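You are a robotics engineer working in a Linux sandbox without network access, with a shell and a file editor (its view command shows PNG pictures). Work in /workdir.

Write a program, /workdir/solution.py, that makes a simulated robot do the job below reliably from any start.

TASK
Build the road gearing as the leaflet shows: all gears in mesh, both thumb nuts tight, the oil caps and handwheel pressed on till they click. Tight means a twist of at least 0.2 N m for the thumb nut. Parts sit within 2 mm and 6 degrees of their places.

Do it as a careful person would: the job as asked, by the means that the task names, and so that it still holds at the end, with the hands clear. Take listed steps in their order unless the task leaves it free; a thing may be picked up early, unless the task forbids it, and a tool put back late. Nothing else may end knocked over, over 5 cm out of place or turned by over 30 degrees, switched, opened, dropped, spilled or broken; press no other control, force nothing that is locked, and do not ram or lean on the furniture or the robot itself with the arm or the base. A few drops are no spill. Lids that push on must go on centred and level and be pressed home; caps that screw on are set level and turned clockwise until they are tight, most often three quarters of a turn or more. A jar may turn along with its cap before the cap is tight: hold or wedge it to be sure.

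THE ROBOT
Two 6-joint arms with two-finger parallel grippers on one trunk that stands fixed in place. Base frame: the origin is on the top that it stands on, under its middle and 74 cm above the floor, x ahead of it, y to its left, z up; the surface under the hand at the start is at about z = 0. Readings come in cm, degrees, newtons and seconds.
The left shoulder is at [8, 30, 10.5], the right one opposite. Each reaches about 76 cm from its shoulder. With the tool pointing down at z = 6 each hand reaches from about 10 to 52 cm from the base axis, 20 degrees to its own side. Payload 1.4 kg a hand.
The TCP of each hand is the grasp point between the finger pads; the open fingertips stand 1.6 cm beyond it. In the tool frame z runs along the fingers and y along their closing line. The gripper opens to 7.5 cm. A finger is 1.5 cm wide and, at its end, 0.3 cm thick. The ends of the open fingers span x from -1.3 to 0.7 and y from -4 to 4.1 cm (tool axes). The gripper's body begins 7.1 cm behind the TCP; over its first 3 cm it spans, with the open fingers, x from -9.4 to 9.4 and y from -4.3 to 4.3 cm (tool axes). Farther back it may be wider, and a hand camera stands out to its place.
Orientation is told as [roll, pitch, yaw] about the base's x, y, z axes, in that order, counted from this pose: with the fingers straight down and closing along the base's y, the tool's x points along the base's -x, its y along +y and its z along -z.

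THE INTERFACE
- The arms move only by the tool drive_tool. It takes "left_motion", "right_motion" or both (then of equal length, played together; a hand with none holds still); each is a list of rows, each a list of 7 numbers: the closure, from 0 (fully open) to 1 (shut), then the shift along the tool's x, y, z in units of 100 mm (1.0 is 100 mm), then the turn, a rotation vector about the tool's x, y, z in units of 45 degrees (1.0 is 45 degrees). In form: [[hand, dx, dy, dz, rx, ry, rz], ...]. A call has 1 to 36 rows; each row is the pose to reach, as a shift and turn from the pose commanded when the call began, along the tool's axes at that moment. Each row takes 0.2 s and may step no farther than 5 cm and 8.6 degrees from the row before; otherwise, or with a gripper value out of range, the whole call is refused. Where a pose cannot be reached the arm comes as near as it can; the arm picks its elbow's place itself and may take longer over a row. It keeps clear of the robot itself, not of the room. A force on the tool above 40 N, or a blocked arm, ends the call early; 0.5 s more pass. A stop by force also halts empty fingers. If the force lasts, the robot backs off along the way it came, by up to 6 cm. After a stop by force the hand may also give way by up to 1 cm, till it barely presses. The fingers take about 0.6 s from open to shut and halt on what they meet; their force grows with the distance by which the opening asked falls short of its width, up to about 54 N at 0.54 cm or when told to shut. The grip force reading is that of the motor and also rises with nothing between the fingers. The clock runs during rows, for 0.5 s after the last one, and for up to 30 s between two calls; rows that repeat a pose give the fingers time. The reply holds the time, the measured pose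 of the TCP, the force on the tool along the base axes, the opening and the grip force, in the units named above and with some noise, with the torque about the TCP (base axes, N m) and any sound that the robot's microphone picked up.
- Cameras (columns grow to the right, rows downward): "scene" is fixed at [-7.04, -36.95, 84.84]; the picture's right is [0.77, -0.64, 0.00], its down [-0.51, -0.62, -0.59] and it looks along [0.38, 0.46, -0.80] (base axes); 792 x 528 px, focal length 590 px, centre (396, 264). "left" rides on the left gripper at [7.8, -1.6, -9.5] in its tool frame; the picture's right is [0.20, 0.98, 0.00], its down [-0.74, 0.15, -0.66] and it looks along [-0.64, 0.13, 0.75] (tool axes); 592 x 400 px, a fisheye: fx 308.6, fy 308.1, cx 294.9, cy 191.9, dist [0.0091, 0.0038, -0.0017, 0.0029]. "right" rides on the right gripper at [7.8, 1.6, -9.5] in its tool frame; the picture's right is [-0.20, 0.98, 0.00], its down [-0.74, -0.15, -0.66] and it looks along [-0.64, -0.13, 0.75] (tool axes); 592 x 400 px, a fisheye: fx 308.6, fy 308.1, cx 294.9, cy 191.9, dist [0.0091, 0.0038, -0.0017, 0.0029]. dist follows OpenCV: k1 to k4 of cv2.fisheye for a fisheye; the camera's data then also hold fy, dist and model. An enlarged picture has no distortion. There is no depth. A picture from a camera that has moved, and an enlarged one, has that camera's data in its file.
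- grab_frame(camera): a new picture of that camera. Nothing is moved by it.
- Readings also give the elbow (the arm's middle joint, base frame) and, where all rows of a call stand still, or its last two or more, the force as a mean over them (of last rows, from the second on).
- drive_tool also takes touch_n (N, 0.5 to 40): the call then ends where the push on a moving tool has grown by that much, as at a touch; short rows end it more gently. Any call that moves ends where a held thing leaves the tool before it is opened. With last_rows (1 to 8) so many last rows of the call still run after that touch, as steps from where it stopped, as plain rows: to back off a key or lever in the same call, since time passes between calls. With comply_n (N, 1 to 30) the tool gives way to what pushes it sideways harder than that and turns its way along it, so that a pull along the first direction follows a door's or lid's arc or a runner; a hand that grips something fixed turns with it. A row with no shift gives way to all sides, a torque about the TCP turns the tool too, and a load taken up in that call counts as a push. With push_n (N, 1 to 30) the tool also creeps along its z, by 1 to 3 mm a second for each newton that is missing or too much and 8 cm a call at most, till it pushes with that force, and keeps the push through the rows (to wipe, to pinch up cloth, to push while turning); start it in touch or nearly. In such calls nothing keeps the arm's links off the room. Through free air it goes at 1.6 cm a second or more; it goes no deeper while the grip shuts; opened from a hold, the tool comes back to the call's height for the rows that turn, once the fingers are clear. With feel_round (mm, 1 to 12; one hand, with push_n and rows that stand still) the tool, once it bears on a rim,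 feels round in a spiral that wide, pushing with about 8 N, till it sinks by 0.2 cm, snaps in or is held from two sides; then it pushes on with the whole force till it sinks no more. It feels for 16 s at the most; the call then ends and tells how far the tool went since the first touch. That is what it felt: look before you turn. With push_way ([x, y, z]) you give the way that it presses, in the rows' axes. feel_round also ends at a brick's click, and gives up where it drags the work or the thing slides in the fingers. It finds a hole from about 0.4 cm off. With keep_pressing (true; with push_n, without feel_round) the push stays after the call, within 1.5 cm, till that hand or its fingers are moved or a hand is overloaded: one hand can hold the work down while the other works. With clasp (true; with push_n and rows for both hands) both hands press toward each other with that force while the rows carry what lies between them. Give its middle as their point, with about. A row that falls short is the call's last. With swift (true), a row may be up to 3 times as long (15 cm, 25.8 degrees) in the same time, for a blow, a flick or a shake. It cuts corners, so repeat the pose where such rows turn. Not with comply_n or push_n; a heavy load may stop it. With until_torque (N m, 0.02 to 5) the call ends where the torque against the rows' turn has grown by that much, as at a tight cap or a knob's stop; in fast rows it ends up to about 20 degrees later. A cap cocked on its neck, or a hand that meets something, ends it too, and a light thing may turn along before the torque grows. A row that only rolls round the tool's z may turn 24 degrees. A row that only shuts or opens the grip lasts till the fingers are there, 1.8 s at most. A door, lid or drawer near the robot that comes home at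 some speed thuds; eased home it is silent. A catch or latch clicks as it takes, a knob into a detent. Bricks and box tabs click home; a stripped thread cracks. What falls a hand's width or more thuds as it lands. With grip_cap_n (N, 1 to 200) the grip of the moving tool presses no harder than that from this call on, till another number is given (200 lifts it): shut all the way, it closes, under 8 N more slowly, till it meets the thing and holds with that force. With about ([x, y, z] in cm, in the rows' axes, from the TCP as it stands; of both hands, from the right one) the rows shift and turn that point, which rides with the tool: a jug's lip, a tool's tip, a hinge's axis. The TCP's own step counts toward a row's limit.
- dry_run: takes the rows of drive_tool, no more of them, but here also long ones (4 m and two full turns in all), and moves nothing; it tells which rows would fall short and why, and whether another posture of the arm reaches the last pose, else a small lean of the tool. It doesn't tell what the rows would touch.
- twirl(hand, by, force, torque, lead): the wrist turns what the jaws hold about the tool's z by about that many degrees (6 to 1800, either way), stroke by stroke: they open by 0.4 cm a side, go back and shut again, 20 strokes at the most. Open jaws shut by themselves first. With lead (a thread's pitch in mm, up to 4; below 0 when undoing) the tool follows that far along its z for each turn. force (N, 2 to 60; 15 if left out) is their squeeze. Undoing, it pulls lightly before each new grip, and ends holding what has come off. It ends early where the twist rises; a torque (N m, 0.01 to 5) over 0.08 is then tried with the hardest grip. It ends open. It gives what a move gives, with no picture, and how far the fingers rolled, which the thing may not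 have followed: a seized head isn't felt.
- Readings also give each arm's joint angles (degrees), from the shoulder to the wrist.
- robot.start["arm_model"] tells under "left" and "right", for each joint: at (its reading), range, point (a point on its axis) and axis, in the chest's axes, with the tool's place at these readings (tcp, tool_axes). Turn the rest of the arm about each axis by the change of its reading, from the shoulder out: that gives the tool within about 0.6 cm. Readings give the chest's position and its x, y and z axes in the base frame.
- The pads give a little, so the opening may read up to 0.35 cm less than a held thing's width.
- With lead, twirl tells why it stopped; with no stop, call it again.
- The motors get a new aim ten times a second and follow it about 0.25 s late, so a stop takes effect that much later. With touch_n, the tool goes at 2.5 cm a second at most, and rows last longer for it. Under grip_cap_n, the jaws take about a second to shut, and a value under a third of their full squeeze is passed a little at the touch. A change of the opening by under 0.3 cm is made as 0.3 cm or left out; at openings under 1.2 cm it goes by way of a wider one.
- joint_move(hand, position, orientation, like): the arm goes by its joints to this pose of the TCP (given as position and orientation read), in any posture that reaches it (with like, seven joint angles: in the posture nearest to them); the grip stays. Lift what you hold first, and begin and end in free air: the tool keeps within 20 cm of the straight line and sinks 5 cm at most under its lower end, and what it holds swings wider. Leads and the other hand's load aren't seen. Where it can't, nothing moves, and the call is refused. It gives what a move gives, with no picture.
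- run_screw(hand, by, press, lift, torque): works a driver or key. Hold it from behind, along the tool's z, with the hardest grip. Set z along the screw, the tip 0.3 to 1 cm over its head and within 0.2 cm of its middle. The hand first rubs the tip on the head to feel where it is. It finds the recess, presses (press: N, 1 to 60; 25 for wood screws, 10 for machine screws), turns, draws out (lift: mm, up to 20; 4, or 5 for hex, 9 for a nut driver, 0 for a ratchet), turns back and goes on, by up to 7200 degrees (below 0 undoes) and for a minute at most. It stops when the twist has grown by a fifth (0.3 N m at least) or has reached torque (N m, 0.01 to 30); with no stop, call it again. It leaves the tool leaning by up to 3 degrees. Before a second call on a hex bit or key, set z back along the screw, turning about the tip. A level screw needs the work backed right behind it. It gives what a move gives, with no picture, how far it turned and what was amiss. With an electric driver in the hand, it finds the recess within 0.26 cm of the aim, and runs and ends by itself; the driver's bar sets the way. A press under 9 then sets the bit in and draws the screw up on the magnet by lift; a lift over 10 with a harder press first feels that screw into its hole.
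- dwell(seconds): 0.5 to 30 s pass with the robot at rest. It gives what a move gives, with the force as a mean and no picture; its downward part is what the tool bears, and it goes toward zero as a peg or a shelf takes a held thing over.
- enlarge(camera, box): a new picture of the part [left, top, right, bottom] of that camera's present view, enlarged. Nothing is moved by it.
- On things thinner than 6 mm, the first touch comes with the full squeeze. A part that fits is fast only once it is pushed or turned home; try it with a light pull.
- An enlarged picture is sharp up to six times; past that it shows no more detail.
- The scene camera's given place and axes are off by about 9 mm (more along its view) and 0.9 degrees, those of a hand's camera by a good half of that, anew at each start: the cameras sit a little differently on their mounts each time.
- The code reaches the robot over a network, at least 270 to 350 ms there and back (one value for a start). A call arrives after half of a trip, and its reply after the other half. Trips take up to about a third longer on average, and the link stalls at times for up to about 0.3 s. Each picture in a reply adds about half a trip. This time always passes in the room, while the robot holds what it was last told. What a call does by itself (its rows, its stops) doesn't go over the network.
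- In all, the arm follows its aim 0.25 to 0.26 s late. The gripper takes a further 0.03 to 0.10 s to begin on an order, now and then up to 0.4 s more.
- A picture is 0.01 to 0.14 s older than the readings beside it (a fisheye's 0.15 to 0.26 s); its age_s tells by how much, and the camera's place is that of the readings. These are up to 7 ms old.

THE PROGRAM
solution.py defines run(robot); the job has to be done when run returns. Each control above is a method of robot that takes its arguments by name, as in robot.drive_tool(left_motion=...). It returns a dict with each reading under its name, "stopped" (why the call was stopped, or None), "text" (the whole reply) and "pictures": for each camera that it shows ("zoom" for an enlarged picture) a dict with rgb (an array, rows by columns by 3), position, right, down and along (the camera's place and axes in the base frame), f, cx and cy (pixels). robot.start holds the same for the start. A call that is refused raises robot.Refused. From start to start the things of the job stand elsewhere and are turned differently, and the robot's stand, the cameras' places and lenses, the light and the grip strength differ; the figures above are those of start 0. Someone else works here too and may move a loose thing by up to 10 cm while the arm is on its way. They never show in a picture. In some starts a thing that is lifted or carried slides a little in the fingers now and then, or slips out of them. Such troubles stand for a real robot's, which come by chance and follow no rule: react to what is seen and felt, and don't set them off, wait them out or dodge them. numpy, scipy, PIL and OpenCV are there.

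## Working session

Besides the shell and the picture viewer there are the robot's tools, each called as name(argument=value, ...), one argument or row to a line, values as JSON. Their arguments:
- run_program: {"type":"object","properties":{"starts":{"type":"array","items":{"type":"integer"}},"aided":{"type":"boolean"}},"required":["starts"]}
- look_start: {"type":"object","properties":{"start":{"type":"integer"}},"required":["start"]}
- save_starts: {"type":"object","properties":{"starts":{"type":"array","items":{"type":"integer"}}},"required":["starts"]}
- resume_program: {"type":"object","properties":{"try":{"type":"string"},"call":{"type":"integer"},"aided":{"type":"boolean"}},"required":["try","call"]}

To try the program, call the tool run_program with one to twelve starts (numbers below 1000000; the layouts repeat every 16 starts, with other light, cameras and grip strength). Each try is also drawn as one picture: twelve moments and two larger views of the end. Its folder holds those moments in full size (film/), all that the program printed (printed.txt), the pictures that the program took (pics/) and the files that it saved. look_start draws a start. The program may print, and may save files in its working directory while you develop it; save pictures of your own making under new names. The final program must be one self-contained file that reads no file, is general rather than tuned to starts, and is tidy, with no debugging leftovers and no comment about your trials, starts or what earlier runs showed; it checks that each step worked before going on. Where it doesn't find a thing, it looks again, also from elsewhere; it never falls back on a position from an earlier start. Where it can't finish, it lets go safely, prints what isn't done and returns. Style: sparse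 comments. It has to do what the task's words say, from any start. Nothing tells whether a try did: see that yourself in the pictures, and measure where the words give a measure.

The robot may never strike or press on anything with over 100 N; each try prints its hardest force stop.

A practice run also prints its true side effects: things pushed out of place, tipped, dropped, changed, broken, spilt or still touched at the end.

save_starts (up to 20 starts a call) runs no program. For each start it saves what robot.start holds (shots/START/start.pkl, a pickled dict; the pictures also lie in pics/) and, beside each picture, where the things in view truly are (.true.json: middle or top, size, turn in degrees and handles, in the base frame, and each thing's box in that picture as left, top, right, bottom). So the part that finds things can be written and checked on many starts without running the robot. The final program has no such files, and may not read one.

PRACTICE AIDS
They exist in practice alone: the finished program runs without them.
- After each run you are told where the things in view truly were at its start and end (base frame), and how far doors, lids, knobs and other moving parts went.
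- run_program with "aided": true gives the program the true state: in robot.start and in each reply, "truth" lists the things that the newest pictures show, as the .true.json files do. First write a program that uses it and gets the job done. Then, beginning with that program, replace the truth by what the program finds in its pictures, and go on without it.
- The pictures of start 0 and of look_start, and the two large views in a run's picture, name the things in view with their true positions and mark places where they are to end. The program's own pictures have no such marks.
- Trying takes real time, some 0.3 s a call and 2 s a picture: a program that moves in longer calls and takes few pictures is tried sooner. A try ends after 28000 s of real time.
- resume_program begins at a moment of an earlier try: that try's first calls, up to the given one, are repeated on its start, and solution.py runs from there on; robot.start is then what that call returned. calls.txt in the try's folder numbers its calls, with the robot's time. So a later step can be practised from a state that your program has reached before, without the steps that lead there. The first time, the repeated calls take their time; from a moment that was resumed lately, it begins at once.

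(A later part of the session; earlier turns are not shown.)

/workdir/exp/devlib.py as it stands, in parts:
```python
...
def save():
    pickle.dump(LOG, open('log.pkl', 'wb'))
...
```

```bash
cd /workdir && ./py - <<'EOF'
from PIL import Image
fs=['runs/057_start326/pics/1262_right.png','runs/057_start326/pics/1263_zoom.png','runs/057_start340/pics/1011_right.png','runs/057_start340/pics/1012_zoom.png']
im=Image.new('RGB',(1280,860))
for i,f in enumerate(fs):
    a=Image.open(f).convert('RGB'); a.thumbnail((640,430)); im.paste(a,(640*(i%2),430*(i//2)))
im.save('/tmp/chk.png')
EOF
sed -n 135,165p src/70_job.py; sed -n 338,400p src/70_job.py
```

```text
        """Lowers the load into its seat, wiggling it where it catches. True if it got there."""
        up = seat.entry - seat.z
        within = min(0.58 * up, 0.42)
        if slanted(T):
            off = self.peck(arm, shifted(T, up * EZ))
            if off[2] > -min(0.42 * up, 0.45) or norm(off[:2]) > 0.3 - 0.3 * off[2]:
                return False
            T = shifted(T, off * [1, 1, 0])
        left = self.lower(arm, T, within)
        for k in range(4 if seat.kind is BRIDGE else 2):
            if within < left < up + 0.6:
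                self.wiggle(arm, shifted(T, (left - 0.35) * EZ), 0.25 + 0.05 * attempt + 0.1 * k)
                left = self.lower(arm, T, within)
        if seat.kind is BRIDGE and -0.1 < left <= within:
            self.wiggle(arm, shifted(T, -0.3 * EZ), 0.1)
        if left <= within and up < 2:
            # The hand may also have sunk because the part gave way in the fingers.
            self.study_hold(arm)
            off = (arm.T @ arm.hold - seat.T)[:3, 3]
            return norm(off[:2]) < 0.5 and off[2] < within + 0.35
        return left <= within

    def peck(self, arm, T):
        """Pushes the load plumb down at T, where a slanted hand would else slide off. Gives how far from there it ends."""
        arm.sink(shifted(T, -0.2 * EZ), 0.25, learn=0)
        log('  touch', ((arm.T - T) @ arm.hold)[:3, 3], arm.get('contact_force'))
        arm.lean(arm.read_joints(arm.command), arm.hold[:3, 3], np.minimum(np.arange(1, 9) * 0.45, 2.7))
        log('  peck', ((arm.T - T) @ arm.hold)[:3, 3], arm.get('contact_force'))
        return ((arm.T - T) @ arm.hold)[:3, 3]

    def confirm(self, arm, seat, part):
                if arm.load:
                    continue
                if part and part.kind is seat.kind and norm(part.T[:2, 3] - seat.T[:2, 3]) < 1:
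                    part.T = seat.T
                    self.confirm(arm, seat, part)
                elif part:
                    self.forget(part)

    def build(self):
        try:
            self.survey()
            for seat in self.seats:
                self.complete(seat)
        except (Trouble, ValueError, self.robot.Refused) as why:
            log('FAILED', traceback.format_exc())
            print(f'Stopped, as {why}. Not done:', ', '.join(seat.kind.name for seat in self.seats if not seat.done))
        for arm in self.arms * 3:
            with contextlib.suppress(Trouble, ValueError, self.robot.Refused):
                if arm.load:
                    self.put_away(arm)
                self.park(arm)


def run(robot):
    Job(robot).build()
```

View /tmp/chk.png

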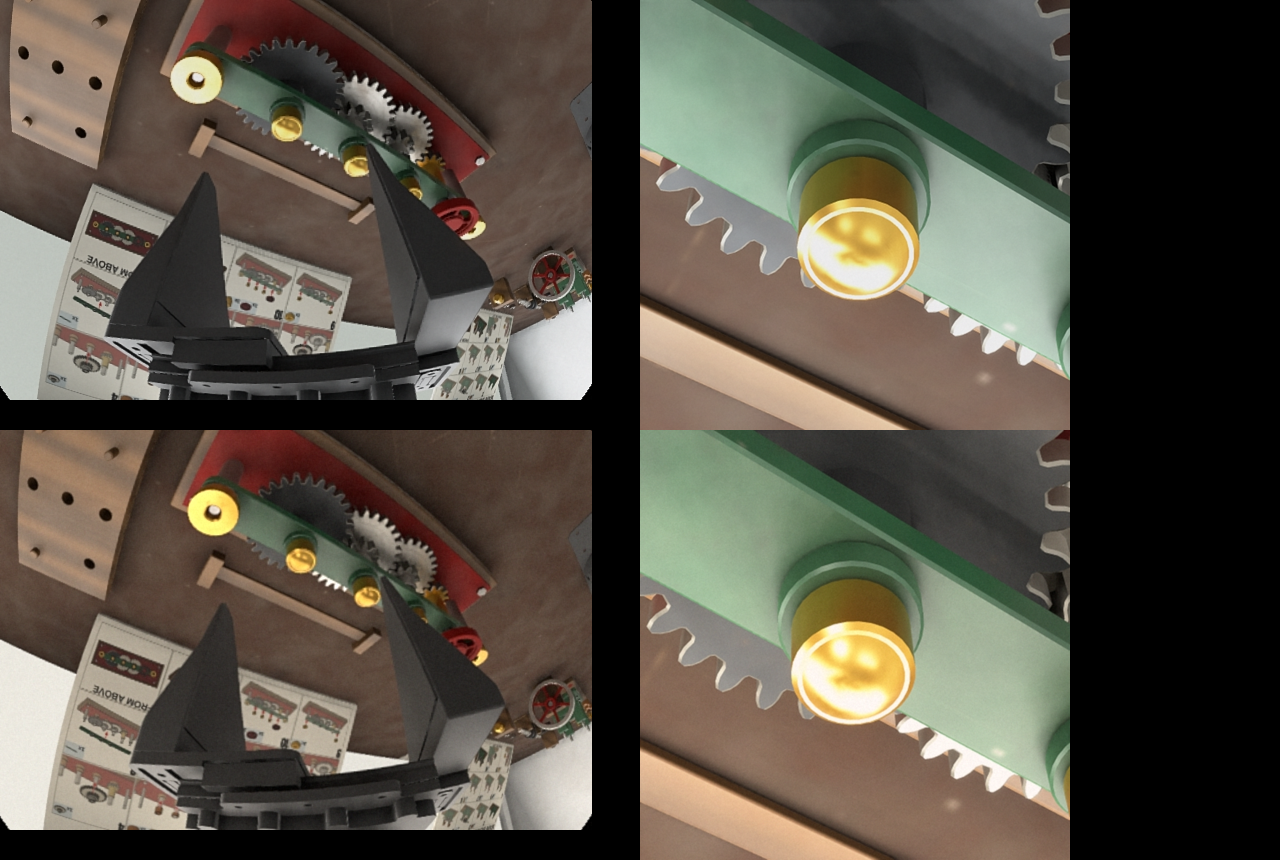

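```bash
cd /workdir && cmp solution.py runs/057_start340/solution.py && cmp solution.py bak/final_u.py && echo "same file as run"; grep -n -E "open\(|pickle|np\.load|np\.save|imwrite|imread|truth|traceback|\blog\(|\bnote\(|TODO|debug" solution.py | head; echo "--comments:"; grep -n -E "#" solution.py | grep -i -E "start [0-9]|trial|run [0-9]|earlier|tried" ; grep -E "^(import|from) " solution.py | tr '\n' ';'; echo; grep -c "slipped" runs/057_*/printed.txt | grep -v ":0"; grep -l Stopped runs/057_*/printed.txt
```

```text
same file as run
332:        sigma = 0.7 * 1.4 ** round(np.log(max(sigma, 0.7) / 0.7) / np.log(1.4))
1254:        c = np.log(self.rgb + 10) @ np.float32([[1 / 3, 1, 0], [1 / 3, -1, 1], [1 / 3, 0, -1]])
1583:                guesses.append((likeness(kind, T) + 0.1 * np.log(max(area, 0.1)),
--comments:
import contextlib;import copy;import functools;import itertools;from dataclasses import dataclass;import cv2;import numpy as np;from scipy.ndimage import gaussian_filter1d, minimum_filter1d;from scipy.sparse.csgraph import dijkstra;from scipy.spatial.transform import Rotation;
runs/057_start326/printed.txt:4
runs/057_start328/printed.txt:1
runs/057_start330/printed.txt:1
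runs/057_start334/printed.txt:3
```

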